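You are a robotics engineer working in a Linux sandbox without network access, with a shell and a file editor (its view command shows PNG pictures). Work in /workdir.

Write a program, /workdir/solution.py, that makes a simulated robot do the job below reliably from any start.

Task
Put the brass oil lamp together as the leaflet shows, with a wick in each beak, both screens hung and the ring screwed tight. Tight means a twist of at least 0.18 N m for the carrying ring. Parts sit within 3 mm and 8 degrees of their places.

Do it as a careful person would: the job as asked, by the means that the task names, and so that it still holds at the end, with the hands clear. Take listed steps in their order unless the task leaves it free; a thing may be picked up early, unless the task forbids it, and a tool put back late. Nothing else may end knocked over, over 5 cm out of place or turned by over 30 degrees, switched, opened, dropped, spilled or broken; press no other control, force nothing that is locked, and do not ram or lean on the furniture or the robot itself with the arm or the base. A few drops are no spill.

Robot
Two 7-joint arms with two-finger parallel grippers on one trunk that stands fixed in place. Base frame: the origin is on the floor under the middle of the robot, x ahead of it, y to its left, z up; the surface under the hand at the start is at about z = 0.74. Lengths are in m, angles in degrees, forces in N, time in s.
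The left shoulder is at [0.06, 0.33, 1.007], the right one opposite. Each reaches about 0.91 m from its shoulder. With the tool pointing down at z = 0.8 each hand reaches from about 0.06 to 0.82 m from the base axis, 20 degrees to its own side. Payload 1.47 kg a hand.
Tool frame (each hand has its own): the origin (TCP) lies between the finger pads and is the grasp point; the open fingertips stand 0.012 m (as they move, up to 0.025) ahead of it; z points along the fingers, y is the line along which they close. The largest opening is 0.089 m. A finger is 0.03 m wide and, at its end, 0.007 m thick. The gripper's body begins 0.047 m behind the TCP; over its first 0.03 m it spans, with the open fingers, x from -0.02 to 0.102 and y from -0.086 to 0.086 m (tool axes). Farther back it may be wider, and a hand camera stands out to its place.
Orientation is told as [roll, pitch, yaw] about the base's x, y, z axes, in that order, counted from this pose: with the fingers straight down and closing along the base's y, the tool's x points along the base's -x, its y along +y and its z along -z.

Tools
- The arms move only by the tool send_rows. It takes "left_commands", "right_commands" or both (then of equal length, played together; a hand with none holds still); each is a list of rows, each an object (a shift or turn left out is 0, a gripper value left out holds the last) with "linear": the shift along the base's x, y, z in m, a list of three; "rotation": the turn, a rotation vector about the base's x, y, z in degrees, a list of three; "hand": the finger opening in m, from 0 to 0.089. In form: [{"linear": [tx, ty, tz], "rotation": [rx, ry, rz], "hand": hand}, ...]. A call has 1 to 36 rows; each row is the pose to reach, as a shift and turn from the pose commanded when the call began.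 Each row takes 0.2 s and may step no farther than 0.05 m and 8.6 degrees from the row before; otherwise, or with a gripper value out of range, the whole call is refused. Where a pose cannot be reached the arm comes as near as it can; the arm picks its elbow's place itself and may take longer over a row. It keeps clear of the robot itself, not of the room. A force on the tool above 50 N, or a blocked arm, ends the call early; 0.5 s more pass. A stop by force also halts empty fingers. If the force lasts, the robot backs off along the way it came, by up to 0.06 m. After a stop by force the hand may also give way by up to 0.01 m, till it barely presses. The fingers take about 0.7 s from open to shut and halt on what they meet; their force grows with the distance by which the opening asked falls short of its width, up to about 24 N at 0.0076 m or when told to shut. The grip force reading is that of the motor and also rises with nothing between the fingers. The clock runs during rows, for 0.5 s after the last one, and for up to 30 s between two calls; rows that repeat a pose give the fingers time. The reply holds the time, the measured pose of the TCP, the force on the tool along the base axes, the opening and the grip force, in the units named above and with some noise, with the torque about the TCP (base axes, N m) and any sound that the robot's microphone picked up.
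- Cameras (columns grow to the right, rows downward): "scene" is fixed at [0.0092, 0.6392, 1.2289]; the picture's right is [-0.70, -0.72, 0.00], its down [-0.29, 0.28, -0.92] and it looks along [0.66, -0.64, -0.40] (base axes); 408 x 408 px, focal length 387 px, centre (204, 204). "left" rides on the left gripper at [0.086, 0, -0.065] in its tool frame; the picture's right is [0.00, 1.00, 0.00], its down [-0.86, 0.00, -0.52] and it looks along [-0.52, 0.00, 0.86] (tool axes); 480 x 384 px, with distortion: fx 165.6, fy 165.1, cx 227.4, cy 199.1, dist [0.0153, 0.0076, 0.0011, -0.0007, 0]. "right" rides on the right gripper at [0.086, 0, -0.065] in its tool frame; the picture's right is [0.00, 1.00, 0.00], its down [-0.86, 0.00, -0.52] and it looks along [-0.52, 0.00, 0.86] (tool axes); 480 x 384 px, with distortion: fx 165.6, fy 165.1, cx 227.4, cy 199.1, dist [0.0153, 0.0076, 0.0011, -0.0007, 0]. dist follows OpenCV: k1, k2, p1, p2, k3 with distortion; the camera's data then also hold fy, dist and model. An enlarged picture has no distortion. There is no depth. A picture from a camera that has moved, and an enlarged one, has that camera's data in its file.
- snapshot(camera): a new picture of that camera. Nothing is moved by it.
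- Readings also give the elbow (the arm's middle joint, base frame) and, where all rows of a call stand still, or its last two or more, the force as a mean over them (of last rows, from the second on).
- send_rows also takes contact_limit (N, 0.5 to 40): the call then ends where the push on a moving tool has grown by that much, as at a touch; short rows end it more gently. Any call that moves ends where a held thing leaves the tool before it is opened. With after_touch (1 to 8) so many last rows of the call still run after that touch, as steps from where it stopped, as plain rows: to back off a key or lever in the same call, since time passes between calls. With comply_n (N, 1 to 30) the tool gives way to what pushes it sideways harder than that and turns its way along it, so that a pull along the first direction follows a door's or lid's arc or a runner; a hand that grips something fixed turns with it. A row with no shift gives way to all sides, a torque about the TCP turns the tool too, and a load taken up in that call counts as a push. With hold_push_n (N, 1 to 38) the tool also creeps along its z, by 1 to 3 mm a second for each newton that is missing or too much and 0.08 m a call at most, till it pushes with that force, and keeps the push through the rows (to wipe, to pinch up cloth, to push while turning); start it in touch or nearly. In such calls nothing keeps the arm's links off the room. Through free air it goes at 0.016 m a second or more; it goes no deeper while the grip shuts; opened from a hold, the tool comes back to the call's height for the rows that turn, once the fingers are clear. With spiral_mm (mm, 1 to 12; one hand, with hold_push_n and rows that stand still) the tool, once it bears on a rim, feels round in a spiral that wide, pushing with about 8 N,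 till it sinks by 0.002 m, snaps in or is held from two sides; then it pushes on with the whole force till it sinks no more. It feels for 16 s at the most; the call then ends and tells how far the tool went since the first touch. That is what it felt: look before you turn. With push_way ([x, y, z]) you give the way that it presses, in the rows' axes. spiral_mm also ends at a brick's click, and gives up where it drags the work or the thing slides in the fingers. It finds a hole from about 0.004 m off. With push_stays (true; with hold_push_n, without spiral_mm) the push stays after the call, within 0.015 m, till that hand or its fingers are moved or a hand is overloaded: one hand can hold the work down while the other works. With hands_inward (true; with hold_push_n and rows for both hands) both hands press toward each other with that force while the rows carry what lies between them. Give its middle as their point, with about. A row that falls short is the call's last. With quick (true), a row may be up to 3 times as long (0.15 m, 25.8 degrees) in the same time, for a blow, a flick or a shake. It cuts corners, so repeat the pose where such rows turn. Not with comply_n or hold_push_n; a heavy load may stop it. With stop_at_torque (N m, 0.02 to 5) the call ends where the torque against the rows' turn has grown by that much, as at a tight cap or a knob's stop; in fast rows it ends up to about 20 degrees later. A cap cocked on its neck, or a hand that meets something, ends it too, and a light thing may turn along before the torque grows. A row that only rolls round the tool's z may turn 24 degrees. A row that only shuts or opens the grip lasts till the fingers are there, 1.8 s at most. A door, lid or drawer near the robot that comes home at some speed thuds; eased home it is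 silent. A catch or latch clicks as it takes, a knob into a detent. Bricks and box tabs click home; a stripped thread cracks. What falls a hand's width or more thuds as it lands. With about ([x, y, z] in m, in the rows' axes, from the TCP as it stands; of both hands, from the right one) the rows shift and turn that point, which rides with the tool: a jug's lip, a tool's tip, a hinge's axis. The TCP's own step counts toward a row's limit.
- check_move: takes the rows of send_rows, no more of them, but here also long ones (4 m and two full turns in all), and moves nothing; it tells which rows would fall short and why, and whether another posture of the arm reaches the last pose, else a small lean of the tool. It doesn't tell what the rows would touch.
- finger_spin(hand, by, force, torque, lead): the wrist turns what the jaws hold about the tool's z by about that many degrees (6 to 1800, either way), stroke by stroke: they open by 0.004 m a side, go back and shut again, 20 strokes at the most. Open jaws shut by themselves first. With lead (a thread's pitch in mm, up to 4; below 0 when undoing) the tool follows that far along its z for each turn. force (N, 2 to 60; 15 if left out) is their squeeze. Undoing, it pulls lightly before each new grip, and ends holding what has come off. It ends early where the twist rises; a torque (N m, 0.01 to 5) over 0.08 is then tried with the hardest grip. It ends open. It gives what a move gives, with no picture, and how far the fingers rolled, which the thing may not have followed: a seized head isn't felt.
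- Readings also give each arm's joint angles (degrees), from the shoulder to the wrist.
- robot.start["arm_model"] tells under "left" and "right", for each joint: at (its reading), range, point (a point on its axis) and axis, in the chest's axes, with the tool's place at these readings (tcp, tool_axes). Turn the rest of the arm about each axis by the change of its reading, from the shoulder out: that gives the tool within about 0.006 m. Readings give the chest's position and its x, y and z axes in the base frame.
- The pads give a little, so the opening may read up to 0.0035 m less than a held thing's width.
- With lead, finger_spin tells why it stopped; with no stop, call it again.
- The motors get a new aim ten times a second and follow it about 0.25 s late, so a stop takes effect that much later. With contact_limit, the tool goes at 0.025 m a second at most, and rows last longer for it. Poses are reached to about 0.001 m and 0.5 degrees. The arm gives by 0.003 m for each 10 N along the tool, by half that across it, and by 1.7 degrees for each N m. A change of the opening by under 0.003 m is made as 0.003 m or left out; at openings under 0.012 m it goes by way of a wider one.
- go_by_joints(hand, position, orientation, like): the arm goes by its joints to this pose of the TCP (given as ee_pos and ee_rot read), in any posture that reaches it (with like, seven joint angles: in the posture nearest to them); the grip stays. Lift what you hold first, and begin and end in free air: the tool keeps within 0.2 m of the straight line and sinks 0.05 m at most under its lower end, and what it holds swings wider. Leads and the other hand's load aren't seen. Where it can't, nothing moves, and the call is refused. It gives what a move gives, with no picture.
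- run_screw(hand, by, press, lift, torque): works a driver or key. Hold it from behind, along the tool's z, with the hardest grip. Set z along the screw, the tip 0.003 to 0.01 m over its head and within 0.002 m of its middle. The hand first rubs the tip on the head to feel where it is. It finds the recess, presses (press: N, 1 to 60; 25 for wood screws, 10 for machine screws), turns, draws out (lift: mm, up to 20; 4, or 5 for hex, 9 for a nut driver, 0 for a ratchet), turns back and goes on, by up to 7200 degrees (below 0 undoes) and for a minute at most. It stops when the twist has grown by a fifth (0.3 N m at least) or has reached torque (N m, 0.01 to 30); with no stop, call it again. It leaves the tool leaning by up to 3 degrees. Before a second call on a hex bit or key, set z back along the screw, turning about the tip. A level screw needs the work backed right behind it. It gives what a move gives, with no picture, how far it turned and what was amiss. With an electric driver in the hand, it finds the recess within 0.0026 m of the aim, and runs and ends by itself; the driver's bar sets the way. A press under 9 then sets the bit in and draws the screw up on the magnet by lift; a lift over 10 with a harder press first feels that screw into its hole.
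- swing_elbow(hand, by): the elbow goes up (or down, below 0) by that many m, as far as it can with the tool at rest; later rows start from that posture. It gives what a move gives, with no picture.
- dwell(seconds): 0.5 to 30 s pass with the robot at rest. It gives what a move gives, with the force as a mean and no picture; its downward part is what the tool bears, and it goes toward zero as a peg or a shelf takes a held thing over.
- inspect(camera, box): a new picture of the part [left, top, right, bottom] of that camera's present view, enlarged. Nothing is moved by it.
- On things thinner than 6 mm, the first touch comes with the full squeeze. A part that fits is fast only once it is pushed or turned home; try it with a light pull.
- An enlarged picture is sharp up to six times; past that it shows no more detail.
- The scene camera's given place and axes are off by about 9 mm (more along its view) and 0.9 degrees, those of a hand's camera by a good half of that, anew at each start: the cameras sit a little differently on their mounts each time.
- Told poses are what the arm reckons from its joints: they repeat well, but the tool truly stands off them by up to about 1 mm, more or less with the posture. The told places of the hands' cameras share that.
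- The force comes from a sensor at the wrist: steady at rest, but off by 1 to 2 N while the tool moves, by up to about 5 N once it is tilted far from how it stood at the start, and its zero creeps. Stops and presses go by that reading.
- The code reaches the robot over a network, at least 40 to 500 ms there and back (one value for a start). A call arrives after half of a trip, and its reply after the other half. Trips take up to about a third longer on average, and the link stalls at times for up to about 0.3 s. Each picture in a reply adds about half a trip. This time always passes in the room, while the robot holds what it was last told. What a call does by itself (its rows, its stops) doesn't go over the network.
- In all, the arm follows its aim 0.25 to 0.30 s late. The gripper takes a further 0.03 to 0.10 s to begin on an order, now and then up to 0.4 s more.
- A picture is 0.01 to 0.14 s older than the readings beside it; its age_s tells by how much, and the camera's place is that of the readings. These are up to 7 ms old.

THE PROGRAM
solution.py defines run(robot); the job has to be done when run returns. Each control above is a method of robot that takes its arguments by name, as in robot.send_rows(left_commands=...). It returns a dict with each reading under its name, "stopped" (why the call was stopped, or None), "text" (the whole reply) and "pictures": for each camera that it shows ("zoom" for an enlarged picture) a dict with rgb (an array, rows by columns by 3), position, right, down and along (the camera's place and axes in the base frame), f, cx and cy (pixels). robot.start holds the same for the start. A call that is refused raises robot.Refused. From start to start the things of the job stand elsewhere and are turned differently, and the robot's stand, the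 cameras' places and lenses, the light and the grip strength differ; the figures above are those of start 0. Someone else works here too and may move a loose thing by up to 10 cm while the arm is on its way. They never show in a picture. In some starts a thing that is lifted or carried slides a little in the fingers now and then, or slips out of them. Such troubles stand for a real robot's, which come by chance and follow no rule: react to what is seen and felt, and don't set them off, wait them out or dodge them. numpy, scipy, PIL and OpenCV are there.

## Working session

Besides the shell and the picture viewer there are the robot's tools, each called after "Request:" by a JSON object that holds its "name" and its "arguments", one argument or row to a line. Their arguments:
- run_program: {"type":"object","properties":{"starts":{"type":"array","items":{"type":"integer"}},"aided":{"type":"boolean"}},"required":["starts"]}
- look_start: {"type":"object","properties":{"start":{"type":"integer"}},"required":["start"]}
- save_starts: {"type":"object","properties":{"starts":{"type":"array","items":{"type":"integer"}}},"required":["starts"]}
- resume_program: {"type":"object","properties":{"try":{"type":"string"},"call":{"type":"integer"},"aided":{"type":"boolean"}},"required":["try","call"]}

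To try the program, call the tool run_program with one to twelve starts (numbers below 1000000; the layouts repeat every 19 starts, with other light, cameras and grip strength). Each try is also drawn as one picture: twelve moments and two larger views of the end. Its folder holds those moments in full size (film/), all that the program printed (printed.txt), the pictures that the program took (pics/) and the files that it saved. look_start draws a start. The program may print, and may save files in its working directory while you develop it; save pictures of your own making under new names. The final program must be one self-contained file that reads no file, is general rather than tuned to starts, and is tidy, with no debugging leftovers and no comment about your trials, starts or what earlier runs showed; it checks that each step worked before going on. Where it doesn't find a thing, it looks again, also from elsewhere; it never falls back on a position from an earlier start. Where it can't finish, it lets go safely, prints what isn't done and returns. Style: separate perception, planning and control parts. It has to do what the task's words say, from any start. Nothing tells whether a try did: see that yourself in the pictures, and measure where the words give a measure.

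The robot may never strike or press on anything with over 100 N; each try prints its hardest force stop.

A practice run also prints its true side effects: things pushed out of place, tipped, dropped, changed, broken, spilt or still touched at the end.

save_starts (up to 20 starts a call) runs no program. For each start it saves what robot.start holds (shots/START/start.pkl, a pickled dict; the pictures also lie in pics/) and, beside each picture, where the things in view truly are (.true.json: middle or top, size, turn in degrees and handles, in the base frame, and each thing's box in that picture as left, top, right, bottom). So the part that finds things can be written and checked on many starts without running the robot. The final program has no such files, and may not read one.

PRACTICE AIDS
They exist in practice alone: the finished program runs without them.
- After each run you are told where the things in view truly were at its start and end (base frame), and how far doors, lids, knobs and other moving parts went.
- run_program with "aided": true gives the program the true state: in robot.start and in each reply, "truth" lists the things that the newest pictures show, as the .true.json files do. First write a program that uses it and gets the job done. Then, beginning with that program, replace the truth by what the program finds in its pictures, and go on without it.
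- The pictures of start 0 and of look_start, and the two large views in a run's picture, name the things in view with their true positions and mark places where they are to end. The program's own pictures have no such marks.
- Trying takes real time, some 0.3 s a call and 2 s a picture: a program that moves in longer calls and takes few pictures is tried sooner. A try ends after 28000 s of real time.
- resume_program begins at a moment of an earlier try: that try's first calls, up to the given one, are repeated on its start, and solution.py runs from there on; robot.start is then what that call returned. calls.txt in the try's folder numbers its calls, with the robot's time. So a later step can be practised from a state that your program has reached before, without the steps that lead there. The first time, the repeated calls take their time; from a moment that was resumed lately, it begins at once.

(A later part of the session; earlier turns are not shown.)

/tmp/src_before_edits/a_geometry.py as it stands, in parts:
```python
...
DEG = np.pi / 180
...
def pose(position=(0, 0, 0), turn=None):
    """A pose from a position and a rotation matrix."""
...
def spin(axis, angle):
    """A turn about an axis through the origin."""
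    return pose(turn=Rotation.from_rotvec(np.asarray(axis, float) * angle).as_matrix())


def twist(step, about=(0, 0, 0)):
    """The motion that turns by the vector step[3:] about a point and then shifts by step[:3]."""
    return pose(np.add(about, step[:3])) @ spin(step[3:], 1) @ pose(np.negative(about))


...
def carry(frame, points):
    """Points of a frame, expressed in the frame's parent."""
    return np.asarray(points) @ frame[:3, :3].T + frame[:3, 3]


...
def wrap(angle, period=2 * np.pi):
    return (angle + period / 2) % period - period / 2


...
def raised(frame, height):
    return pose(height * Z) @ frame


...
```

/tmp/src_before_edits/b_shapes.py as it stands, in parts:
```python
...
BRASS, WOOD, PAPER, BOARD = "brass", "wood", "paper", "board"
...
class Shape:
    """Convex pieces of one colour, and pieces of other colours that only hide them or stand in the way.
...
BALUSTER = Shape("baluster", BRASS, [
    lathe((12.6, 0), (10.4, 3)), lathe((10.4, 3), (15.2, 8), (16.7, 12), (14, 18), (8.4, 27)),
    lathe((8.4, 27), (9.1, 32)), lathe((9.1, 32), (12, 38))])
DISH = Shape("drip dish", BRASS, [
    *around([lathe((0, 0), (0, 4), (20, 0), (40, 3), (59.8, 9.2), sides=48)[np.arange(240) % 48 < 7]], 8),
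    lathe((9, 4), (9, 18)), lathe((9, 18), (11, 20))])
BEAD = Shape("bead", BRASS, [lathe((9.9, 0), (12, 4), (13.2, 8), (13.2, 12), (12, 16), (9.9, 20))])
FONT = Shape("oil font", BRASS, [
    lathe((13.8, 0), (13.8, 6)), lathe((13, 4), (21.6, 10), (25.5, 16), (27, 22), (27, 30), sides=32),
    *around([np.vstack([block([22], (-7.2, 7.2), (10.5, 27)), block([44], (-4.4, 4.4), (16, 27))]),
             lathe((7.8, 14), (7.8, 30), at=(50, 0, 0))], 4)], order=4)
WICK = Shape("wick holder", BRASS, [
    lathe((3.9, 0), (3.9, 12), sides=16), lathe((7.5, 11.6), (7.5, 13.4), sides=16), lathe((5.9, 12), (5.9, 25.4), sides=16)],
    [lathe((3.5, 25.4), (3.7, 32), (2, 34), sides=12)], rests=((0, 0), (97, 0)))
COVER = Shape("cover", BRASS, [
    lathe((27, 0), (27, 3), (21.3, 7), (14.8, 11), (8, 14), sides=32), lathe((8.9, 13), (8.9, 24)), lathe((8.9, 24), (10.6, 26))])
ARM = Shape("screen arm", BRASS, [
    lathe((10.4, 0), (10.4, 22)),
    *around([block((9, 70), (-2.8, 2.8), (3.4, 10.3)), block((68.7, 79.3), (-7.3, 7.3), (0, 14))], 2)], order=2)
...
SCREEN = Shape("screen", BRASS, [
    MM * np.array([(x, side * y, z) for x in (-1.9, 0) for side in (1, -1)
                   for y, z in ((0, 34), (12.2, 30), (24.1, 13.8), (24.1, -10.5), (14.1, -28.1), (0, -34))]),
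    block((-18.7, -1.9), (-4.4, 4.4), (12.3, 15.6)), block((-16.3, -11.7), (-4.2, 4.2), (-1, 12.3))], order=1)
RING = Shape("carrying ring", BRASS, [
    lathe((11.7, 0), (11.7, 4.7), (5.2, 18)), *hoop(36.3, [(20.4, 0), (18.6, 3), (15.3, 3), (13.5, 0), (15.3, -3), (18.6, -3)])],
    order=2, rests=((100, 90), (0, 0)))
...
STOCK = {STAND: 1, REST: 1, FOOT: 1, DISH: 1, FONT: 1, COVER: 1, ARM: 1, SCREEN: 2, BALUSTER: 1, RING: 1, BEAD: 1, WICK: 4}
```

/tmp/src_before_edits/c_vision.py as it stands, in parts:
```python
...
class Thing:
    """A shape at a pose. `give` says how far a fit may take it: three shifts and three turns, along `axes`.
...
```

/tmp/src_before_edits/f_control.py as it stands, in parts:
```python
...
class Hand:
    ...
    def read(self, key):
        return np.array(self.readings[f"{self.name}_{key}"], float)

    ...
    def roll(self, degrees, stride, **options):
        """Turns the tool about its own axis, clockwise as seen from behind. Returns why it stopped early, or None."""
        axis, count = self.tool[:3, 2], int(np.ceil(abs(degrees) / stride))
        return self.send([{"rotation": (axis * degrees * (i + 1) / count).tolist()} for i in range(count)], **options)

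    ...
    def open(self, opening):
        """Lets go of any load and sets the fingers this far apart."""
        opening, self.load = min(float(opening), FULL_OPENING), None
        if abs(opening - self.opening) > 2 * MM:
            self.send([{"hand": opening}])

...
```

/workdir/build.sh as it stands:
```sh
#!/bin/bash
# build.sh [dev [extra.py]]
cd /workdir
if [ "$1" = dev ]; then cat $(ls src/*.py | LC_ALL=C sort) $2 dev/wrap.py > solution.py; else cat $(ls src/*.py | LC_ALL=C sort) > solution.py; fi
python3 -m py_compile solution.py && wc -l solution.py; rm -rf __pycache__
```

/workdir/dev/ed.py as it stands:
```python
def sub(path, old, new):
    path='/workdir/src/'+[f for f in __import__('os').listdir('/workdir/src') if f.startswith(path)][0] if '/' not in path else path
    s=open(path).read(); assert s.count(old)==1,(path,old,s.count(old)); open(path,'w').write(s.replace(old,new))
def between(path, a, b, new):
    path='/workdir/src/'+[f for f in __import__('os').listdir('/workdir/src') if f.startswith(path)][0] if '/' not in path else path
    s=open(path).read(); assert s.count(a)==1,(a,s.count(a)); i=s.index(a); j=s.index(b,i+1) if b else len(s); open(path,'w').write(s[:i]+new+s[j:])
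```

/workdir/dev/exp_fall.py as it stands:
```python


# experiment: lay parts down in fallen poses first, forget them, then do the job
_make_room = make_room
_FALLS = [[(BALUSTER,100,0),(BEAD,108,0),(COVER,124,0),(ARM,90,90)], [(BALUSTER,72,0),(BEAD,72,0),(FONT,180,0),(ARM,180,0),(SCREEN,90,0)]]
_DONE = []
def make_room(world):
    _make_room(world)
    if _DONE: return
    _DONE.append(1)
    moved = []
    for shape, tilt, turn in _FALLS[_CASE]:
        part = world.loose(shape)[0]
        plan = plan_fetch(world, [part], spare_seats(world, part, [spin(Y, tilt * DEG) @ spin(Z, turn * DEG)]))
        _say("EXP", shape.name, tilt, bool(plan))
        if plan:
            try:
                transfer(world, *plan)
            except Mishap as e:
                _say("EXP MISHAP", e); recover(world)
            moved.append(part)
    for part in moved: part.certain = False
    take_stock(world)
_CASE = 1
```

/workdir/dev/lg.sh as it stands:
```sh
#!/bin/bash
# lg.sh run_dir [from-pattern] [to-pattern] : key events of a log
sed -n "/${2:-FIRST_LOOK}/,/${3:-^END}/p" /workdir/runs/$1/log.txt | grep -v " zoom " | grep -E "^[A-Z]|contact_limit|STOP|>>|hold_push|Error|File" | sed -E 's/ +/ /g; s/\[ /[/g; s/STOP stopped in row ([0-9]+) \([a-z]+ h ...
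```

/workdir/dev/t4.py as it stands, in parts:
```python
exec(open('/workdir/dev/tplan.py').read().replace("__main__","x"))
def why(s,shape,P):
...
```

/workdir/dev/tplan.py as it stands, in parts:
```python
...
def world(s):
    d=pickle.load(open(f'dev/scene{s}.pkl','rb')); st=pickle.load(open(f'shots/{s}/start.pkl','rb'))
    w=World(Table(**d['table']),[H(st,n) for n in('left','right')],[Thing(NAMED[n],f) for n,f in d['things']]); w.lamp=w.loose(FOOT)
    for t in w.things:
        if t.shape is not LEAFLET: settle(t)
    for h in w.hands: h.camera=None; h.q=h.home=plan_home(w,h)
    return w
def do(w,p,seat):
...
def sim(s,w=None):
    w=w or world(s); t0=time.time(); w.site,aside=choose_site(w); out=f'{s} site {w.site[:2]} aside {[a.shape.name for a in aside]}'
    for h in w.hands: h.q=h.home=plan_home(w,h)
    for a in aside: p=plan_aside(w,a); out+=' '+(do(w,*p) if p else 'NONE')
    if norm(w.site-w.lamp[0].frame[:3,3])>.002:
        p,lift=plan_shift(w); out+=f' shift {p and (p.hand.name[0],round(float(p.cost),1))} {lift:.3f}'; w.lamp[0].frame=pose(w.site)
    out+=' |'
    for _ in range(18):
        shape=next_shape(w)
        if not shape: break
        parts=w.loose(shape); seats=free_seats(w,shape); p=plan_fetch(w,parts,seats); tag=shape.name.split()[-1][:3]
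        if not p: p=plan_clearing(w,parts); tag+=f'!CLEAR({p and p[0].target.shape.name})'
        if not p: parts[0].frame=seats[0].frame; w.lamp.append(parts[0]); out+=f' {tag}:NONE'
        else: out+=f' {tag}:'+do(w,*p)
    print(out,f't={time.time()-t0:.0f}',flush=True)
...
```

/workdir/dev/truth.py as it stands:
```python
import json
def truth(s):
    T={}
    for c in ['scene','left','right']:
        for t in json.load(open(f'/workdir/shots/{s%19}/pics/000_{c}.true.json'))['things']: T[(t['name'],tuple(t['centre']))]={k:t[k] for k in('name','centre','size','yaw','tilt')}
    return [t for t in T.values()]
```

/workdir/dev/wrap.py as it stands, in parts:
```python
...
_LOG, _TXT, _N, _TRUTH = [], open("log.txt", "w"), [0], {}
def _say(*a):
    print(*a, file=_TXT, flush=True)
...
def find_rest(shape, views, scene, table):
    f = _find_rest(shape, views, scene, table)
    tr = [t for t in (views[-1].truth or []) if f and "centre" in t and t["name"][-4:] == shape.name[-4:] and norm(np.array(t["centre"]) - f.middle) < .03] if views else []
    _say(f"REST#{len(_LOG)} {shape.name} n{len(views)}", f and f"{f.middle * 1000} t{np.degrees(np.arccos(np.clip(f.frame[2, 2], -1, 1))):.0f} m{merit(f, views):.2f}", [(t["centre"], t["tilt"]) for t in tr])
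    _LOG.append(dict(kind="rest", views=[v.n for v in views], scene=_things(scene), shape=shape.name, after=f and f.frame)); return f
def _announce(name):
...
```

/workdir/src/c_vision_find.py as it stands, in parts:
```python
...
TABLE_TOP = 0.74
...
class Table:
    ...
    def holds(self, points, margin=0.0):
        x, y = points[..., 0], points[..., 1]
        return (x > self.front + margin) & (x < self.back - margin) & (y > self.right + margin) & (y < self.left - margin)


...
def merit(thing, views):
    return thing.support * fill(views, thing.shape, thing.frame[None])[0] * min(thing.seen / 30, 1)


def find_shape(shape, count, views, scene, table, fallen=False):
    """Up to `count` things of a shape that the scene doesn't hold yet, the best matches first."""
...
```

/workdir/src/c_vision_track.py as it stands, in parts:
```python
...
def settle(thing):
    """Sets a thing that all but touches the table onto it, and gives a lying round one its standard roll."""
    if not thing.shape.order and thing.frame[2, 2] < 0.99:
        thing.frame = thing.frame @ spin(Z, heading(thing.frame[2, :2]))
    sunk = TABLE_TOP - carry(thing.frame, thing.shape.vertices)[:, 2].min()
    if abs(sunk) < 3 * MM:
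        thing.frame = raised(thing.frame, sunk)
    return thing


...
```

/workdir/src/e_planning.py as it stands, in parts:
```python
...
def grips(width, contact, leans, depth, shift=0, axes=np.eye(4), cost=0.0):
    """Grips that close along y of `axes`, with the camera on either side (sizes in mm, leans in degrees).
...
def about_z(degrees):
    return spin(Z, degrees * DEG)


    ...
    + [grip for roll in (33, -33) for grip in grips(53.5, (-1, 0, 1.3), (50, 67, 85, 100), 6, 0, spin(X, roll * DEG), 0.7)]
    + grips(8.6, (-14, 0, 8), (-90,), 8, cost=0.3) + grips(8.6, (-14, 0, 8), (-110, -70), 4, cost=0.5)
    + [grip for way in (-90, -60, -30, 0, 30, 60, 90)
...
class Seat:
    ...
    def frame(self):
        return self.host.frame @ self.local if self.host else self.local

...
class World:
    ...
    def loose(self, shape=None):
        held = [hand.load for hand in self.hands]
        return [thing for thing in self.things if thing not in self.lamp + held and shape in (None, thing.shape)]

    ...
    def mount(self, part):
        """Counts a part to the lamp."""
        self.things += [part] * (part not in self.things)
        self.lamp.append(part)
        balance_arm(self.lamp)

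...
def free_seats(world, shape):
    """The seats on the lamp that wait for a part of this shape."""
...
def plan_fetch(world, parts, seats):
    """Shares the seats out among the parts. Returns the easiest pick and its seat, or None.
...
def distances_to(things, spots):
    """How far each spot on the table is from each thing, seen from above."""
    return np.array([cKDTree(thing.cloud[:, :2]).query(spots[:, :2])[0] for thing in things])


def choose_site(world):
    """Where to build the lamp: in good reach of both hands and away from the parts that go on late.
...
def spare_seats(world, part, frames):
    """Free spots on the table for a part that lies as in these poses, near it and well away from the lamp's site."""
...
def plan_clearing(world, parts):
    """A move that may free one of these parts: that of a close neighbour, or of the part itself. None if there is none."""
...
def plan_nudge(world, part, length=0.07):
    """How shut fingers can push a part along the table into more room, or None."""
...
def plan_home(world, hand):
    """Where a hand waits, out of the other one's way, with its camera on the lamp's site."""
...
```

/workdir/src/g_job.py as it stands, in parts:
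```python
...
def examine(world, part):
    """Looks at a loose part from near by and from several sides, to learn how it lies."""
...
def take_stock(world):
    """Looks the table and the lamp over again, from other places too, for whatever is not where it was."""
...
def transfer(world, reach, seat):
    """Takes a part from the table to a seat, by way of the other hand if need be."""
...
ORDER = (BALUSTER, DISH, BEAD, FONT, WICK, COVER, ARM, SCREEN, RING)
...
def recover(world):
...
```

```bash
cd /workdir && export OMP_NUM_THREADS=1 OPENBLAS_NUM_THREADS=1
cat > dev/tfall.py <<'EOF'
__name__='x'
exec(open('/workdir/dev/tplan.py').read())
POSES={'bead':[(BEAD,72,0),(BEAD,90,0),(BEAD,108,0),(BEAD,180,0)],'balu':[(BALUSTER,72,0),(BALUSTER,100,0),(BALUSTER,180,0)],'font':[(FONT,180,0),(FONT,90,45)],
 'cover':[(COVER,124,0),(COVER,180,0)],'arm':[(ARM,90,90),(ARM,180,0)],'screen':[(SCREEN,90,0),(SCREEN,80,150),(SCREEN,132,180)],'wick':[(WICK,97,0)],'dish':[(DISH,180,0),(DISH,170,0)],'ring':[(RING,0,0),(RING,100,90)]}
rng=np.random.default_rng(1)
for key in sys.argv[1:]:
  for shape,tilt,turn in POSES[key]:
    out=[]; t0=time.time()
    for s in (1,3,5,8,12,15):
        w=world(s); w.site,aside=choose_site(w); w.lamp[0].frame=pose(w.site)
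        for a in aside: w.things.remove(a) if a.shape is not shape else None
        for h in w.hands: h.q=h.home=plan_home(w,h)
        for sh in ORDER[:ORDER.index(shape)]:
            for _ in range(STOCK[sh]):
                seat=free_seats(w,sh)[0]; p=(w.loose(sh) or [Thing(sh,np.eye(4))])[0]; p.frame=seat.frame; w.mount(p)
        part=w.loose(shape)[0]
        for o in w.loose(shape)[1:]: o.shape=Shape('x',BRASS,o.shape.pieces)
        for _ in range(500):
            f=about_z(rng.uniform(0,360))@spin(Y,tilt*DEG)@spin(Z,turn*DEG); low=np.r_[carry(f,shape.middle)[:2],carry(f,shape.vertices)[:,2].min()]
            old=part.middle if _==0 else old
            spot=np.r_[old[:2]+rng.normal(size=2)*.07,TABLE_TOP]; part.frame=pose(spot-low)@f
            if w.table.holds(spot,.03) and distances_to([t for t in w.things if t is not part],part.cloud).min()>.008: break
        settle(part)
        p=plan_fetch(w,[part],free_seats(w,shape)); tag=''
        if not p: p=plan_clearing(w,[part]); tag=f'CLEAR({p and p[0].target.shape.name})'
        out.append(tag+(do(w,*p) if p else 'NUDGE' if plan_nudge(w,part) else 'NONE'))
    print(shape.name,tilt,turn,*out,f'{time.time()-t0:.0f}s',flush=True)
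EOF
python3 dev/tfall.py bead balu font wick > /tmp/f0.txt 2>&1 & python3 dev/tfall.py cover arm screen ring dish > /tmp/f1.txt 2>&1; wait; cat /tmp/f0.txt /tmp/f1.txt
```

```text
bead 72 0 r4/0.6/0.7 l4/1.0/0.7 r4/0.6/0.7 r4/0.6/0.7 l4/1.0/0.7 CLEAR(wick holder)l0/0.0/0.0 4s
bead 90 0 r6/0.5/0.7 r6/0.5/0.7 r6/0.7/0.8 l6/0.8/0.7 l6/0.5/0.8 r6/0.5/0.7 3s
bead 108 0 CLEAR(oil font)r0/0.0/0.0 CLEAR(None)NUDGE CLEAR(wick holder)r0/0.0/0.0 CLEAR(screen arm)r0/0.0/0.0 CLEAR(None)NUDGE CLEAR(wick holder)l0/0.0/0.0 11s
bead 180 0 CLEAR(wick holder)l0/0.0/0.0 CLEAR(oil font)l0/0.0/0.0 CLEAR(None)NUDGE CLEAR(screen arm)r0/0.0/0.0 CLEAR(None)NUDGE CLEAR(None)NUDGE 15s
baluster 72 0 l1/0.2/0.0 l1/0.2/0.1 r1/0.1/0.1 r3/1.4/0.1 r1/0.2/0.1 r1/0.2/0.0 4s
baluster 100 0 l6/0.6/0.9 r6/0.7/0.9 r6/0.6/0.9 CLEAR(None)NUDGE l6/0.7/1.0 r8/0.6>1/0.8/0.1 10s
baluster 180 0 l12/0.5>1/0.8/0.0 r12/0.5>3/0.9/0.1 l12/0.5>3/0.9/0.1 r11/0.7>3/0.7/0.1 l12/0.5>3/0.7/0.1 l12/0.5>3/0.7/0.0 19s
oil font 180 0 r4/0.5>3/0.9/0.4 l4/0.5>3/1.0/0.4 CLEAR(None)NUDGE l4/0.5>2/0.9/0.4 l4/0.6>3/1.0/0.4 r4/0.5>2/0.9/0.4 7s
oil font 90 45 l3/0.9/0.4 CLEAR(None)NUDGE l3/0.9/0.4 CLEAR(None)NUDGE l3/0.9/0.4 CLEAR(cover)r0/0.0/0.0 6s
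wick holder 97 0 l6/0.3/0.5 r6/0.7/0.5 l7/0.4/0.5 r6/0.7/0.6 l6/0.4/0.6 r6/0.3/0.5 4s
cover 124 0 l7/0.5>0/0.7/0.0 l8/1.1>1/1.0/0.0 l6/0.5>0/1.0/0.0 l6/0.5>1/1.0/0.0 l7/0.6>0/0.9/0.0 r6/0.5>1/0.8/0.0 20s
cover 180 0 l9/0.6>0/0.8/0.0 l10/0.5>1/1.1/0.0 l10/0.5>0/1.4/0.0 l10/0.5>1/1.1/0.0 r8/0.6>0/1.2/0.0 r10/0.5>1/1.0/0.0 19s
screen arm 90 90 l21/0.5>0/0.7/0.0 r28/0.5>1/0.7/0.0 r20/1.0>1/0.8/0.0 r21/0.5>1/0.6/0.0 r28/0.5>1/0.7/0.0 r21/0.6>1/0.6/0.0 21s
screen arm 180 0 l19/0.5>0/0.9/0.0 r27/0.6>1/0.9/0.0 l27/0.5>0/1.4/0.0 l18/0.5>0/1.0/0.0 r18/0.5>1/1.4/0.0 r18/0.9>1/1.0/0.0 12s
screen 90 0 l51/0.9>31/0.9/0.5 r50/0.9>30/0.9/1.4 r53/0.8>27/0.6/0.6 r52/0.9>26/0.7/0.6 r53/1.0>27/0.6/0.6 r53/0.8>27/0.6/0.9 30s
screen 80 150 CLEAR(None)NUDGE CLEAR(None)NUDGE CLEAR(None)NUDGE CLEAR(None)NUDGE CLEAR(None)NUDGE CLEAR(None)NUDGE 26s
screen 132 180 r61/1.5>0/1.0/0.6 r59/1.8>12/0.8/0.4 r10/0.7/1.3 r9/0.2/0.2 r10/0.3/0.2 r11/0.5/0.2 10s
carrying ring 0 0 r0/0.0/0.0 r0/0.0/0.0 CLEAR(None)NUDGE r0/0.0/0.0 r0/0.2/0.0 r0/0.0/0.0 3s
carrying ring 100 90 r2/0.0>0/0.7/0.0 r3/0.0>0/0.6/0.0 r4/0.6>1/0.8/0.0 CLEAR(None)NUDGE r2/0.0>0/0.7/0.0 r3/0.0>0/0.7/0.0 14s
drip dish 180 0 CLEAR(cover)l0/0.0/0.0 CLEAR(None)NUDGE CLEAR(oil font)l0/0.9/0.0 CLEAR(cover)l0/0.0/0.0 CLEAR(None)NUDGE CLEAR(None)NUDGE 18s
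drip dish 170 0 CLEAR(bead)r0/0.2/0.1 CLEAR(bead)r0/0.1/0.1 CLEAR(None)NUDGE CLEAR(None)NONE CLEAR(None)NUDGE CLEAR(None)NUDGE 23s
```

```bash
cd /workdir && export OMP_NUM_THREADS=1 OPENBLAS_NUM_THREADS=1 && python3 - <<'EOF'
exec(open('/workdir/dev/ed.py').read())
sub('c_vision_t', '''    """Sets a thing that all but touches the table onto it, and gives a lying round one its standard roll."""
''', '''    """Sets a thing that all but touches the table onto it, and gives a round one its standard roll and way up."""
    if thing.shape is BEAD and thing.frame[2, 2] < 0:
        thing.frame = thing.frame @ twist(np.r_[0, 0, 0, np.pi * X], BEAD.middle)
''')
sub('e_', '''    + grips(8.6, (-14, 0, 8), (-90,), 8, cost=0.3)''', '''    + [grip for roll in (70, -70) for grip in grips(64.2, (-1, 0, 0), (60, 75, 105, 120), 6, 0, spin(X, roll * DEG), 0.7)]
    + grips(8.6, (-14, 0, 8), (-90,), 8, cost=0.3)''')
EOF
sed -i "s/(SCREEN,90,0),(SCREEN,80,150),(SCREEN,132,180)/(SCREEN,80,150),(SCREEN,75,-152),(SCREEN,79,-148)/" dev/tfall.py
python3 dev/tfall.py bead > /tmp/f0.txt 2>&1 & python3 dev/tfall.py screen > /tmp/f1.txt 2>&1; wait; cat /tmp/f0.txt /tmp/f1.txt
python3 - <<'EOF'
exec(open('/workdir/dev/lib.py').read())
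# rolled screens met in runs
for run in ('021_start4','022_start18','022_start6'):
    d=pickle.load(open(f'runs/{run}/log.pkl','rb')); seen=set()
    for n,v in d['views'].items():
        for name,f in v['things']:
            if name=='screen' and f[2,3]<.77:
                k=(round(np.degrees(np.arccos(f[2,2]))),round(np.degrees(np.arctan2(-f[2,1],-f[2,0]))),round(f[2,3]*1000))
                if k not in seen: seen.add(k); print(run,n,k)
EOF
```

```text
bead 72 0 r4/0.6/0.7 l4/1.0/0.7 r4/0.6/0.7 r4/0.6/0.7 l4/1.0/0.7 CLEAR(wick holder)l0/0.0/0.0 4s
bead 90 0 r6/0.5/0.7 r6/0.5/0.7 r6/0.7/0.8 l6/0.8/0.7 l6/0.5/0.8 r6/0.5/0.7 3s
bead 108 0 l6/1.1/0.7 r4/0.6/0.7 r4/0.5/0.7 CLEAR(screen arm)r0/0.0/0.0 l4/0.5/0.7 r4/0.7/0.7 3s
bead 180 0 l0/0.2/0.1 r0/0.1/0.1 r0/0.1/0.1 l0/0.1/0.1 r0/0.1/0.1 l0/0.1/0.1 5s
screen 80 150 CLEAR(None)NONE r56/1.4/1.0 r56/0.8/1.2 r56/0.9/1.2 r59/1.8/0.9 r56/0.8/0.8 7s
screen 75 -152 r48/0.9/1.0 CLEAR(None)NUDGE r48/1.6/1.2 CLEAR(None)NUDGE l48/0.8/1.0 r48/0.7/0.8 9s
screen 79 -148 CLEAR(None)NUDGE r48/0.7/1.0 l48/0.8/1.0 r48/0.7/1.2 l48/0.9/1.0 r48/0.8/0.8 6s
021_start4 36 (68, -180, 755)
021_start4 36 (89, 110, 763)
021_start4 253 (67, -180, 755)
021_start4 278 (75, -148, 756)
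022_start18 40 (70, 158, 756)
022_start18 40 (67, -180, 755)
022_start18 380 (79, 147, 756)
022_start18 415 (75, 149, 756)
022_start18 442 (68, 163, 756)
022_start6 39 (67, -180, 755)
022_start6 39 (74, -150, 756)
022_start6 440 (74, -149, 756)
022_start6 490 (67, -179, 755)
```

```bash
cd /workdir && cat > dev/exp_fall2.py <<'EOF'


# experiment: examine every part as it lies, let the bead and a screen fall askew, then do the job
_make_room = make_room
_DONE = []
def make_room(world):
    _make_room(world)
    if _DONE: return
    _DONE.append(1)
    for shape in (DISH, BEAD, FONT, COVER, WICK, ARM, BALUSTER, RING, SCREEN):
        examine(world, world.loose(shape)[0])
    moved = []
    for shape, tilt, turn in ((BEAD, 85, 0), (SCREEN, 77, 148)):
        part = world.loose(shape)[0]
        seats = [replace(s, local=raised(s.local, 0.016)) for s in spare_seats(world, part, [spin(Y, tilt * DEG) @ spin(Z, turn * DEG)])]
        plan = plan_fetch(world, [part], seats)
        _say("EXP", shape.name, tilt, bool(plan))
        if plan:
            try:
                transfer(world, *plan)
            except Mishap as e:
                _say("EXP MISHAP", e); recover(world)
            moved.append(part)
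    for part in moved: part.certain = False
    take_stock(world)
EOF
python3 - <<'EOF'
exec(open('/workdir/dev/ed.py').read())
sub('/workdir/dev/wrap.py', '''    _LOG.append(dict(kind="rest",''', '''    _say("   rivals", [(fallen, round(merit(t, views), 2), round(np.degrees(np.arccos(np.clip(t.frame[2, 2], -1, 1))))) for fallen in (False, True) for t in find_shape(shape, 1, views, scene, table, fallen)])
    _LOG.append(dict(kind="rest",''')
EOF
./build.sh dev dev/exp_fall2.py
```

```text
2491 solution.py
```

Request:
{"name": "run_program", "arguments": {
  "starts": [6,1,4,9],
  "aided": true
}}

```text
start 6: the program ran to its end; ended at 1781 s after 1152 calls; force stops 0; side effects: ol ring is still touched; picture: runs/026_start6/film.png
truly, at the start (base frame, m): lamp foot middle [0.566, -0.114, 0.844], turned 144.0 degrees; lamp baluster middle [0.597, 0.03, 0.759], turned 35.0 degrees; drip dish middle [0.756, -0.015, 0.75], turned -171.0 degrees; brass bead middle [0.435, 0.003, 0.75], turned 138.0 degrees; oil font middle [0.416, 0.215, 0.755], turned 113.0 degrees; wick holder middle [0.498, -0.587, 0.757], turned 179.0 degrees; wick holder middle [0.546, -0.493, 0.757], turned -54.0 degrees; wick holder middle [0.38, -0.561, 0.757], turned -38.0 degrees; wick holder middle [0.515, -0.241, 0.757], turned 145.0 degrees; domed cover middle [0.629, 0.152, 0.753], turned 59.0 degrees; screen arm middle [0.41, -0.13, 0.751], turned 64.0 degrees; lamp screen middle [0.417, -0.282, 0.748], turned -45.0 degrees; lamp screen middle [0.576, -0.252, 0.746], turned 86.0 degrees; carrying ring middle [0.393, -0.257, 0.748], turned -102.0 degrees; wick stand middle [0.372, -0.401, 0.753], turned -90.0 degrees; screen rest middle [0.587, -0.35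, 0.772], turned -90.0 degrees
truly, at the end (base frame, m): lamp foot middle [0.374, 0.08, 0.844], turned 144.0 degrees; lamp baluster middle [0.374, 0.08, 0.799], turned -43.0 degrees; drip dish middle [0.374, 0.08, 0.828], turned 45.0 degrees; brass bead middle [0.374, 0.08, 0.848], turned -152.0 degrees; oil font middle [0.374, 0.081, 0.873], turned 142.0 degrees; wick holder middle [0.344, 0.041, 0.893], turned -97.0 degrees; wick holder middle [0.405, 0.12, 0.893], turned 8.0 degrees; wick holder middle [0.413, 0.05, 0.893], turned -18.0 degrees; wick holder middle [0.335, 0.111, 0.893], turned -95.0 degrees; domed cover middle [0.374, 0.08, 0.901], turned 34.0 degrees; screen arm middle [0.374, 0.081, 0.925], turned 139.0 degrees; lamp screen middle [0.316, 0.133, 0.916], turned 139.0 degrees; lamp screen middle [0.433, 0.029, 0.916], turned -41.0 degrees; carrying ring middle [0.11, -0.044, 0.169], turned 139.0 degrees; wick stand middle [0.372, -0.401, 0.753], turned -90.0 degrees
Trying again: the screen is not seen in its seat.
Trying again: the right hand did not get where it was sent.
Trying again: the carrying ring slipped out of the fingers.
Trying again: no carrying ring is to be seen.
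Trying again: no carrying ring is to be seen.
Trying again: no carrying ring is to be seen.
Trying again: no carrying ring is to be seen.
Trying again: no carrying ring is to be seen.
Trying again: no carrying ring is to be seen.
Giving up: no carrying ring is to be seen.
Not done: carrying ring not mounted, ring not tight.

start 1: the program ran to its end; ended at 1426 s after 723 calls; force stops 0; side effects: none; picture: runs/026_start1/film.png
truly, at the start (base frame, m): lamp foot middle [0.65, -0.189, 0.844], turned -1.0 degrees; lamp baluster middle [0.516, 0.337, 0.759], turned 121.0 degrees; drip dish middle [0.621, 0.05, 0.75], turned -101.0 degrees; brass bead middle [0.446, 0.053, 0.75], turned 145.0 degrees; oil font middle [0.398, 0.169, 0.755], turned 93.0 degrees; wick holder middle [0.494, -0.036, 0.757], turned -113.0 degrees; wick holder middle [0.394, -0.286, 0.747], turned -128.0 degrees; wick holder middle [0.536, -0.586, 0.757], turned -89.0 degrees; wick holder middle [0.364, -0.258, 0.757], turned 177.0 degrees; domed cover middle [0.684, 0.181, 0.753], turned 94.0 degrees; screen arm middle [0.465, -0.184, 0.751], turned 98.0 degrees; lamp screen middle [0.676, -0.059, 0.746], turned 133.0 degrees; lamp screen middle [0.443, -0.27, 0.746], turned 113.0 degrees; carrying ring middle [0.593, -0.539, 0.748], turned -72.0 degrees; wick stand middle [0.372, -0.4, 0.753], turned -90.0 degrees; screen rest middle [0.557, -0.384, 0.772], turned -105.0 degrees
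truly, at the end (base frame, m): lamp foot middle [0.368, 0.0, 0.844], turned 5.0 degrees; lamp baluster middle [0.368, 0.0, 0.799], turned 2.0 degrees; drip dish middle [0.368, 0.0, 0.828], turned 37.0 degrees; brass bead middle [0.368, 0.0, 0.848], turned 9.0 degrees; oil font middle [0.368, -0.001, 0.873], turned 42.0 degrees; wick holder middle [0.401, -0.038, 0.893], turned -122.0 degrees; wick holder middle [0.405, 0.032, 0.893], turned -79.0 degrees; wick holder middle [0.331, -0.034, 0.893], turned -22.0 degrees; wick holder middle [0.334, 0.036, 0.893], turned -178.0 degrees; domed cover middle [0.368, 0.0, 0.901], turned 59.0 degrees; screen arm middle [0.368, 0.0, 0.925], turned 132.0 degrees; lamp screen middle [0.315, 0.058, 0.916], turned 132.0 degrees; lamp screen middle [0.42, -0.058, 0.916], turned -48.0 degrees; carrying ring middle [0.368, 0.0, 0.965], turned -108.0 degrees; wick stand middle [0.372, -0.4, 0.753], turned -90.0 degrees; screen rest middle [0.557, -0.384, 0.772], turned -105.0 degrees
Trying again: the oil font slipped out of the fingers.
Trying again: the carrying ring slipped out of the fingers.
The lamp is put together.

start 4: the program ran to its end; ended at 1614 s after 804 calls; force stops 0; side effects: none; picture: runs/026_start4/film.png
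truly, at the start (base frame, m): lamp foot middle [0.598, -0.041, 0.844], turned -8.0 degrees; lamp baluster middle [0.628, 0.317, 0.759], turned -166.0 degrees; drip dish middle [0.53, 0.141, 0.75], turned -109.0 degrees; brass bead middle [0.703, 0.319, 0.75], turned 139.0 degrees; oil font middle [0.477, 0.369, 0.755], turned 53.0 degrees; wick holder middle [0.535, -0.207, 0.747], turned 101.0 degrees; wick holder middle [0.427, 0.017, 0.757], turned -37.0 degrees; wick holder middle [0.562, -0.255, 0.757], turned 162.0 degrees; wick holder middle [0.57, -0.314, 0.757], turned 168.0 degrees; domed cover middle [0.762, 0.155, 0.753], turned -156.0 degrees; screen arm middle [0.501, -0.499, 0.751], turned -107.0 degrees; lamp screen middle [0.653, -0.179, 0.76], turned 97.0 degrees; lamp screen middle [0.512, -0.173, 0.746], turned 93.0 degrees; carrying ring middle [0.588, -0.39, 0.748], turned -163.0 degrees; screen rest middle [0.637, -0.251, 0.772], turned -97.0 degrees; wick stand middle [0.422, -0.3, 0.753], turned -90.0 degrees
truly, at the end (base frame, m): lamp foot middle [0.417, -0.001, 0.844], turned -15.0 degrees; lamp baluster middle [0.418, -0.001, 0.799], turned 170.0 degrees; drip dish middle [0.417, -0.001, 0.828], turned -38.0 degrees; brass bead middle [0.417, -0.001, 0.848], turned -84.0 degrees; oil font middle [0.417, 0.0, 0.873], turned 42.0 degrees; wick holder middle [0.45, -0.037, 0.893], turned 132.0 degrees; wick holder middle [0.453, 0.033, 0.893], turned -34.0 degrees; wick holder middle [0.383, 0.037, 0.893], turned -127.0 degrees; wick holder middle [0.38, -0.033, 0.893], turned -149.0 degrees; domed cover middle [0.762, 0.155, 0.753], turned -156.0 degrees; screen arm middle [0.501, -0.499, 0.751], turned -107.0 degrees; lamp screen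 middle [0.653, -0.179, 0.76], turned 97.0 degrees; lamp screen middle [0.42, -0.478, 0.746], turned 144.0 degrees; carrying ring middle [0.588, -0.39, 0.748], turned -163.0 degrees; wick stand middle [0.422, -0.3, 0.753], turned -90.0 degrees
Trying again: the bead does not go into its seat.
Trying again: no hand can get the cover to its seat.
Trying again: no hand can get the cover to its seat.
Trying again: no hand can get the cover to its seat.
Trying again: no hand can get the cover to its seat.
Trying again: no hand can get the cover to its seat.
Trying again: no hand can get the cover to its seat.
Trying again: no hand can get the cover to its seat.
Trying again: no hand can get the cover to its seat.
Giving up: no hand can get the cover to its seat.
Not done: cover not mounted, screen arm not mounted, screen not mounted, screen not mounted, carrying ring not mounted, ring not tight.

start 9: the program ran to its end; ended at 1956 s after 985 calls; force stops 0; side effects: none; picture: runs/026_start9/film.png
truly, at the start (base frame, m): lamp foot middle [0.451, -0.079, 0.844], turned -31.0 degrees; lamp baluster middle [0.351, 0.138, 0.759], turned 35.0 degrees; drip dish middle [0.748, -0.094, 0.75], turned -134.0 degrees; brass bead middle [0.371, 0.035, 0.75], turned -91.0 degrees; oil font middle [0.546, 0.298, 0.755], turned -90.0 degrees; wick holder middle [0.407, -0.258, 0.757], turned -74.0 degrees; wick holder middle [0.382, -0.211, 0.757], turned 137.0 degrees; wick holder middle [0.618, -0.192, 0.757], turned -86.0 degrees; wick holder middle [0.523, -0.424, 0.757], turned -51.0 degrees; domed cover middle [0.597, 0.011, 0.753], turned -111.0 degrees; screen arm middle [0.523, -0.29, 0.751], turned 93.0 degrees; lamp screen middle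 [0.651, -0.248, 0.759], turned 171.0 degrees; lamp screen middle [0.462, -0.56, 0.746], turned 102.0 degrees; carrying ring middle [0.563, -0.52, 0.748], turned 106.0 degrees; wick stand middle [0.372, -0.4, 0.753], turned -90.0 degrees; screen rest middle [0.6, -0.295, 0.772], turned -99.0 degrees
truly, at the end (base frame, m): lamp foot middle [0.451, -0.079, 0.844], turned -31.0 degrees; lamp baluster middle [0.451, -0.08, 0.799], turned -18.0 degrees; drip dish middle [0.451, -0.08, 0.828], turned 70.0 degrees; brass bead middle [0.45, -0.079, 0.848], turned 130.0 degrees; oil font middle [0.45, -0.079, 0.873], turned -58.0 degrees; wick holder middle [0.476, -0.121, 0.893], turned -62.0 degrees; wick holder middle [0.424, -0.037, 0.893], turned 159.0 degrees; wick holder middle [0.493, -0.053, 0.893], turned -12.0 degrees; wick holder middle [0.408, -0.105, 0.893], turned -11.0 degrees; domed cover middle [0.451, -0.079, 0.901], turned -109.0 degrees; screen arm middle [0.451, -0.079, 0.925], turned 136.0 degrees; lamp screen middle [0.444, -0.572, 0.749], turned -23.0 degrees; lamp screen middle [0.395, -0.026, 0.913], turned 136.0 degrees; carrying ring middle [0.563, -0.52, 0.748], turned 106.0 degrees; wick stand middle [0.372, -0.4, 0.753], turned -90.0 degrees
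Trying again: the screen slipped out of the fingers.
Trying again: the screen is not seen in its seat.
Trying again: the screen is not where it was.
Trying again: the screen slipped out of the fingers.
Not done: screen not mounted, carrying ring not mounted, ring not tight.
```

```bash
cd /workdir && for r in 6 1 4 9; do echo == $r; grep -E -A1 "^REST" runs/026_start$r/log.txt | grep -v "^--" | paste - - | sed -E 's/np.float64//g; s/ +/ /g; s/\(\[0[^]]*\], / T/; s/[()]//g; s/False, /U/; s/True, /F/' | cut -c1-130 | head -22; done
```

```text
== 6
REST#3 drip dish n2 [757. -14.7 750. ] t0 m0.99 [ T0]	 rivals [U0.99, 0, F0.97, 0]
REST#4 bead n4 [433.9 3.6 750. ] t0 m0.98 [ T0]	 rivals [U0.98, 0, F0.97, 11]
REST#5 oil font n4 [414.1 215.6 755. ] t0 m0.90 [ T0]	 rivals [U0.9, 0, F0.89, 0]
REST#6 cover n4 [627.4 153. 753. ] t0 m0.96 [ T0]	 rivals [U0.96, 0, F0.91, 179]
REST#7 wick holder n3 [ 498.5 -586.7 757. ] t0 m0.84 [ T0]	 rivals [U0.84, 0, F0.87, 0]
REST#8 screen arm n4 [ 410.4 -129.8 750.9] t0 m0.93 [ T0]	 rivals [U0.93, 0, F0.93, 0]
REST#9 baluster n4 [595.9 30. 759. ] t0 m0.93 [ T0]	 rivals [U0.93, 0, F0.92, 0]
REST#10 carrying ring n4 [ 393.9 -257.3 747.4] t100 m0.93 [ T100]	 rivals [U0.93, 100, F0.93, 100]
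REST#11 screen n4 [ 576.4 -251.6 745.9] t67 m0.94 [ T67]	 rivals [U0.94, 67, F0.94, 67]
REST#28 bead n4 [ 504.7 -130.3 750. ] t0 m0.94 [ T0]	 rivals [U0.94, 0, F0.97, 179]
REST#45 screen n4 [ 466.5 -362.7 747.4] t74 m1.00 [ T75]	 rivals [U1.0, 74, F1.0, 74]
== 1
REST#3 drip dish n4 [620.3 49.1 750. ] t0 m0.88 [ T0]	 rivals [U0.88, 0, F0.87, 0]
REST#4 bead n4 [445. 52.3 749.4] t167 m0.98 [ T0]	 rivals [U0.87, 0, F0.98, 167]
REST#5 oil font n4 [396.7 168.9 754. ] t0 m0.89 [ T0]	 rivals [U0.76, 0, F0.89, 0]
REST#6 cover n4 [683.2 180.4 753. ] t0 m0.95 [ T0]	 rivals [U0.95, 0, F0.9, 179]
REST#7 wick holder n3 [ 535. -585.4 757. ] t0 m0.81 [ T0]	 rivals [U0.81, 0, F0.86, 0]
REST#8 screen arm n4 [ 464.3 -183.3 750.9] t0 m0.88 [ T0]	 rivals [U0.88, 0, F0.67, 4]
REST#9 baluster n4 [515. 336.9 759. ] t0 m0.91 [ T0]	 rivals [U0.91, 0, F0.94, 0]
REST#10 carrying ring n4 [ 593.4 -538.1 746.6] t99 m0.93 [ T100]	 rivals [U0.93, 99, F0.93, 100]
REST#11 screen n4 [675.5 -58.2 744.9] t67 m0.97 [ T67]	 rivals [U0.97, 67, F0.97, 67]
REST#28 bead n4 [500.8 127. 749.4] t167 m0.96 [ T0]	 rivals [U0.89, 0, F0.96, 167]
REST#45 screen n4 [548.1 222.4 745.7] t67 m0.96 [ T67]	 rivals [U0.96, 67, F0.96, 67]
REST#87 oil font n4 [384.1 158.2 754.9] t0 m0.87 [ T0]	 rivals [U0.87, 0, F0.9, 0]
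REST#136 carrying ring n4 [ 574.7 -544.3 746.4] t100 m0.96 [ T100]	 rivals [U0.96, 100, F0.96, 100]
== 4
REST#6 drip dish n4 [529.8 142.3 749.4] t180 m0.98 [ T0]	 rivals [U0.82, 0, F0.98, 180]
REST#7 bead n4 [702.5 319.4 750. ] t0 m0.95 [ T0]	 rivals [U0.95, 0, F0.94, 11]
REST#8 oil font n4 [476.1 369.6 755.1] t0 m0.79 [ T0]	 rivals [U0.79, 0, F0.8, 0]
REST#9 cover n4 [761.1 155.8 730.5] t180 m0.90 [ T0]	 rivals [U0.83, 0, F0.9, 180]
REST#10 wick holder n4 [397.7 180.2 758.1] t0 m0.87 [ T0]	 rivals [U0.76, 0, F0.87, 0]
REST#11 screen arm n3 [ 502. -498.5 750.9] t0 m0.93 [ T0]	 rivals [U0.93, 0, F0.94, 1]
REST#12 baluster n4 [627.8 317.7 759. ] t0 m0.96 [ T0]	 rivals [U0.96, 0, F0.48, 179]
REST#13 carrying ring n4 [ 589.2 -390.3 746.9] t100 m0.97 [ T100]	 rivals [U0.97, 100, F0.97, 100]
REST#14 screen n4 [ 513.4 -172.4 745.5] t68 m0.99 [ T67]	 rivals [U0.99, 68, F0.99, 68]
REST#31 screen n1 [ 823.2 -552.1 795.5] t70 m0.81 []	 rivals [U0.81, 70, F0.81, 70]
REST#32 bead n4 [552.1 259.7 752.8] t23 m0.75 [ T83]	 rivals [F0.75, 23]
REST#49 screen n3 [ 420.6 -478.2 745.5] t67 m0.96 [ T67]	 rivals [U0.96, 67, F0.96, 67]
REST#50 screen n1 [ 824.8 -538.7 794.1] t159 m0.79 []	 rivals [U0.79, 159, F0.79, 159]
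REST#65 screen n1 [ 823. -551.7 796.2] t72 m0.81 []	 rivals [U0.81, 72, F0.81, 72]
REST#86 drip dish n4 [563.6 199.1 751.1] t0 m0.97 [ T0]	 rivals [U0.82, 0, F0.97, 0]
REST#87 screen n1 [ 822. -533. 799.7] t162 m0.69 []	 rivals [U0.69, 162, F0.69, 162]
REST#113 screen n1 [ 821.7 -550.7 797.4] t73 m0.84 []	 rivals [U0.84, 73, F0.84, 73]
REST#114 bead n4 [ 490.8 -149. 751.8] t97 m0.95 [ T83]	 rivals [U0.57, 0, F0.95, 97]
REST#151 screen n1 [ 833.9 -549.2 788.8] t119 m0.75 []	 rivals [U0.75, 119, F0.75, 119]
REST#158 screen n1 [ 823. -533.9 798.1] t162 m0.70 []	 rivals [U0.7, 162, F0.7, 162]
REST#165 screen n1 [ 821.5 -532.4 800.6] t162 m0.66 []	 rivals [U0.66, 162, F0.66, 162]
REST#172 screen n1 [ 820.9 -532.9 801.3] t160 m0.74 []	 rivals [U0.74, 160, F0.74, 160]
== 9
REST#0 drip dish n4 [747.6 -92.8 749.4] t0 m0.98 [ T0]	 rivals [U0.92, 0, F0.98, 0]
REST#1 bead n4 [371. 34.7 748.7] t4 m0.89 [ T0]	 rivals [U0.8, 0, F0.89, 4]
REST#2 oil font n4 [545.9 297.6 753.9] t0 m0.93 [ T0]	 rivals [U0.74, 0, F0.93, 0]
REST#3 cover n4 [596.7 10.1 752.9] t0 m0.93 [ T0]	 rivals [U0.93, 0, F0.92, 179]
REST#4 wick holder n4 [ 618. -191.1 757. ] t0 m0.83 [ T0]	 rivals [U0.83, 0, F0.87, 0]
REST#5 screen arm n4 [ 523. -289. 749.6] t2 m0.96 [ T0]	 rivals [U0.66, 0, F0.96, 2]
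REST#6 baluster n4 [350.6 136.6 758. ] t0 m0.92 [ T0]	 rivals [U0.83, 0, F0.92, 0]
REST#7 carrying ring n4 [ 561.7 -519.7 746.6] t100 m0.93 [ T100]	 rivals [U0.93, 100, F0.93, 100]
REST#8 screen n4 [ 461.9 -560. 744.8] t67 m1.00 [ T67]	 rivals [U1.0, 67, F1.0, 67]
REST#24 bead n4 [341.2 -55.5 748.2] t175 m0.89 [ T0]	 rivals [U0.68, 0, F0.89, 175]
REST#41 screen n3 [ 433.3 -567.2 745.6] t75 m0.81 [ T75]	 rivals [U0.81, 75, F0.81, 75]
REST#111 screen n4 [ 370.8 -510.4 755.5] t98 m0.96 [ T97]	 rivals [U0.96, 98, F0.96, 98]
REST#127 screen n4 [ 499.6 -421.2 748.2] t90 m0.96 [ T90]	 rivals [U0.96, 90, F0.96, 90]
REST#159 screen n4 [ 477.5 -408.6 748.2] t90 m0.96 [ T90]	 rivals [U0.96, 90, F0.96, 90]
```

```bash
cd /workdir && dev/lg.sh 026_start6 "MOUNT_NEXT screen$" | grep -v "rivals" | head -90
```

```text
MOUNT_NEXT screen
PICK <right grip [48] cost 0.8 at [463.1 -358.7 768.8] z[0 -0.1 -1 ]> 
CONFIRM screen True d[0.7 0.3 0 ] r[0 0 0.1]
 497 t889 r n=11 c4 P[463.7 -358.9 806.9] F[-0.3 -0.2 -0.1] T[2 -4 2] g80.3 
CONFIRM screen True d[-0.1 0.2 0 ] r[0 0 -0.1]
 499 t893 r n=12 c4 P[464 -357.6 769.3] F[-0.2 -0.3 -0.4] T[5 -3 2] g80.3 
PUT_ON <right grip [] cost 1.1 at [447.1 15.1 914.3] z[-0.4 0.9 -0.2]> 
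SLID screen d[-1.1 -0.6 -0.9] r[1.2 -0.3 -0.7] sup 0.59/177
LOCATE#112 screen d[-2.3 -0.5 0.3] r[1.2 -0.4 -0.8] s0.62/176 | foot [2.9 -2 ] | font -0.2 | arm -0.2 
LOCATE#113 screen d[-0.2 0.3 0.2] r[0 -0.1 0 ] s0.62/168 | foot [-0.3 0 ] | font 0.2 | arm 0.0 
 509 t911 r n=32 c4.5 P[446.5 12.1 915.2] F[-0.3 -0.2 0.7] T[14 4 -2] g64.4 TOUCH 26
LAMP#114 | foot [0.5 1.1] | font 0.1 | arm 5.0 
SEATED screen False d[0.2 0 -1.9] r[0 0.8 0.2] s0.16/113
MISHAP in put_on the screen is not seen in its seat
MISHAP in mount_next the screen is not seen in its seat
TAKE_STOCK 
SEATED screen False d[0.1 -0.1 0.5] r[3.2 4.2 -2 ] s0.25/140
SEATED screen False d[0 0 0] s0.00/38
SEATED screen False d[0.1 0 0.7] r[3 4.1 -2 ] s0.19/206
SEATED screen False d[0 0 0] s0.00/40
SEATED screen False d[0.8 -0.5 -0.3] r[2.5 3.3 -0.7] s0.23/327
SEATED screen False d[0 0 0.1] r[0 0 0.1] s0.00/92
SEATED screen False d[-1 1.2 0 ] r[-1.3 0.1 0.9] s0.25/324
STOCK missing ['screen']
MOUNT_NEXT screen
PICK <right grip [56] cost 1.2 at [421.7 -284.5 768.8] z[-0.1 0 -1 ]> 
CONFIRM screen True d[0.1 0.5 0 ] r[0 0 -0.6]
 599 t1048 r n=11 c4 P[422.7 -284.2 807.3] F[-0.2 0 -0.5] T[-1 -2 1] g80.0 
CONFIRM screen True d[0.3 0 0 ] r[0 0 -0.1]
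 601 t1051 r n=12 c4 P[421.3 -283.4 769.1] F[-0.3 -0.1 -0.5] T[1 -3 1] g80.0 
PUT_ON <right grip [] cost 1.1 at [285 127.2 914.4] z[1 -0.1 -0.2]> 
LOCATE#126 screen d[-0.3 -0.1 -0.4] r[0 -0.1 0 ] s0.66/168 | foot [1.6 -0.7] | font -0.4 | arm 5.2 
LOCATE#127 screen d[-1.2 0 1.3] s0.64/166 | foot [0.3 0.3] | font -0.1 | arm -0.1 
 612 t1070 r n=31 c4.5 P[282.7 118.3 915.8] F[0.2 0.1 1.5] T[-1 -8 -2] g64.4 TOUCH 26
 >> right hand out of reach, approached as far as the arm can: row 2 (row 2: the arm would meet the other arm; short by 0.007 m and 0.0 degrees)
MISHAP in put_on the right hand did not get where it was sent
MISHAP in mount_next the right hand did not get where it was sent
TAKE_STOCK 
SEATED screen True d[-0.7 0.7 0.8] r[-1.5 -2.1 2.3] s0.49/46
SEATED screen True d[-1.2 -2.4 2.5] r[3.4 2.4 -2.7] s0.62/125
STOCK missing []
MOUNT_NEXT carrying ring
PICK <left grip [3] cost 0.6 at [394.7 -257.8 765.3] z[0 0 -1]> 
CONFIRM carrying ring True d[-1.1 0.6 0 ] r[0 0 -0.4]
 652 t1132 l n=11 c4 P[393.3 -258.4 803.2] F[0 0.2 -0.4] T[-4 -1 3] g48.4 
CONFIRM carrying ring True d[0.1 0.2 0 ]
 654 t1136 l n=12 c4 P[394.3 -256.6 765.1] F[-0.1 0.3 -0.4] T[-4 -2 2] g48.4 
PASS_OVER left 
 663 t1154 r n=14 c4 P[443.8 -305.2 868.5] F[0 0 -0.8] T[12 -3 0] g22.0 
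PUT_ON <right grip [] cost 0.0 at [372.2 80.8 1002.1] z[0 0 -1]> 
 670 t1166 r joints dq [-3.8 0.5 0.6 3.4 1.4 -3.9 9 ] P[433.3 -204.9 997.8] F[-0.1 0.6 -0.2] T[4 3 0] g0.0 STOP stopped (right hand): the held thing left the tool; the commanded pose is now 
 >> heard: thud
MISHAP in put_on the carrying ring slipped out of the fingers
MISHAP in mount_next the carrying ring slipped out of the fingers
TAKE_STOCK 
 >> heard: thud
SEATED carrying ring False d[-0.1 -0.1 -0.1] r[0.3 -0.2 0.4] s0.03/27
SEATED carrying ring False d[-0.6 0.4 -1 ] r[1.5 2.2 -0.1] s0.02/133
SEATED carrying ring False d[-0.7 0.3 -1.1] r[1.3 2.6 0.2] s0.02/330
STOCK missing ['carrying ring']
MOUNT_NEXT carrying ring
MISHAP in mount_next no carrying ring is to be seen
TAKE_STOCK 
SEATED carrying ring False d[0 0 0] s0.00/30
SEATED carrying ring False d[-0.5 0.4 -1 ] r[1.6 2.1 0.2] s0.02/133
SEATED carrying ring False d[-0.7 0.4 -1 ] r[1.5 2.5 0.3] s0.02/328
STOCK missing ['carrying ring']
MOUNT_NEXT carrying ring
MISHAP in mount_next no carrying ring is to be seen
TAKE_STOCK 
SEATED carrying ring False d[0 0 0] s0.00/29
SEATED carrying ring False d[-0.6 0.4 -1 ] r[1.6 2.2 0 ] s0.02/128
SEATED carrying ring False d[-0.8 0.2 -1.2] r[0.7 2.3 0.6] s0.03/323
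STOCK missing ['carrying ring']
MOUNT_NEXT carrying ring
MISHAP in mount_next no carrying ring is to be seen
TAKE_STOCK 
SEATED carrying ring False d[0 0 0] s0.00/27
SEATED carrying ring False d[-0.6 0.4 -1 ] r[1.6 2.2 0.1] s0.02/129
SEATED carrying ring False d[-0.7 0.1 -1.2] r[0.8 2.7 0.8] s0.03/315
STOCK missing ['carrying ring']
MOUNT_NEXT carrying ring
MISHAP in mount_next no carrying ring is to be seen
TAKE_STOCK 
SEATED carrying ring False d[0 0 0] s0.00/30
SEATED carrying ring False d[-0.6 0.4 -1 ] r[1.5 2.1 -0.2] s0.02/127
SEATED carrying ring False d[-0.8 0.2 -1.1] r[0.7 2.3 0.4] s0.03/325
STOCK missing ['carrying ring']
MOUNT_NEXT carrying ring
MISHAP in mount_next no carrying ring is to be seen
```

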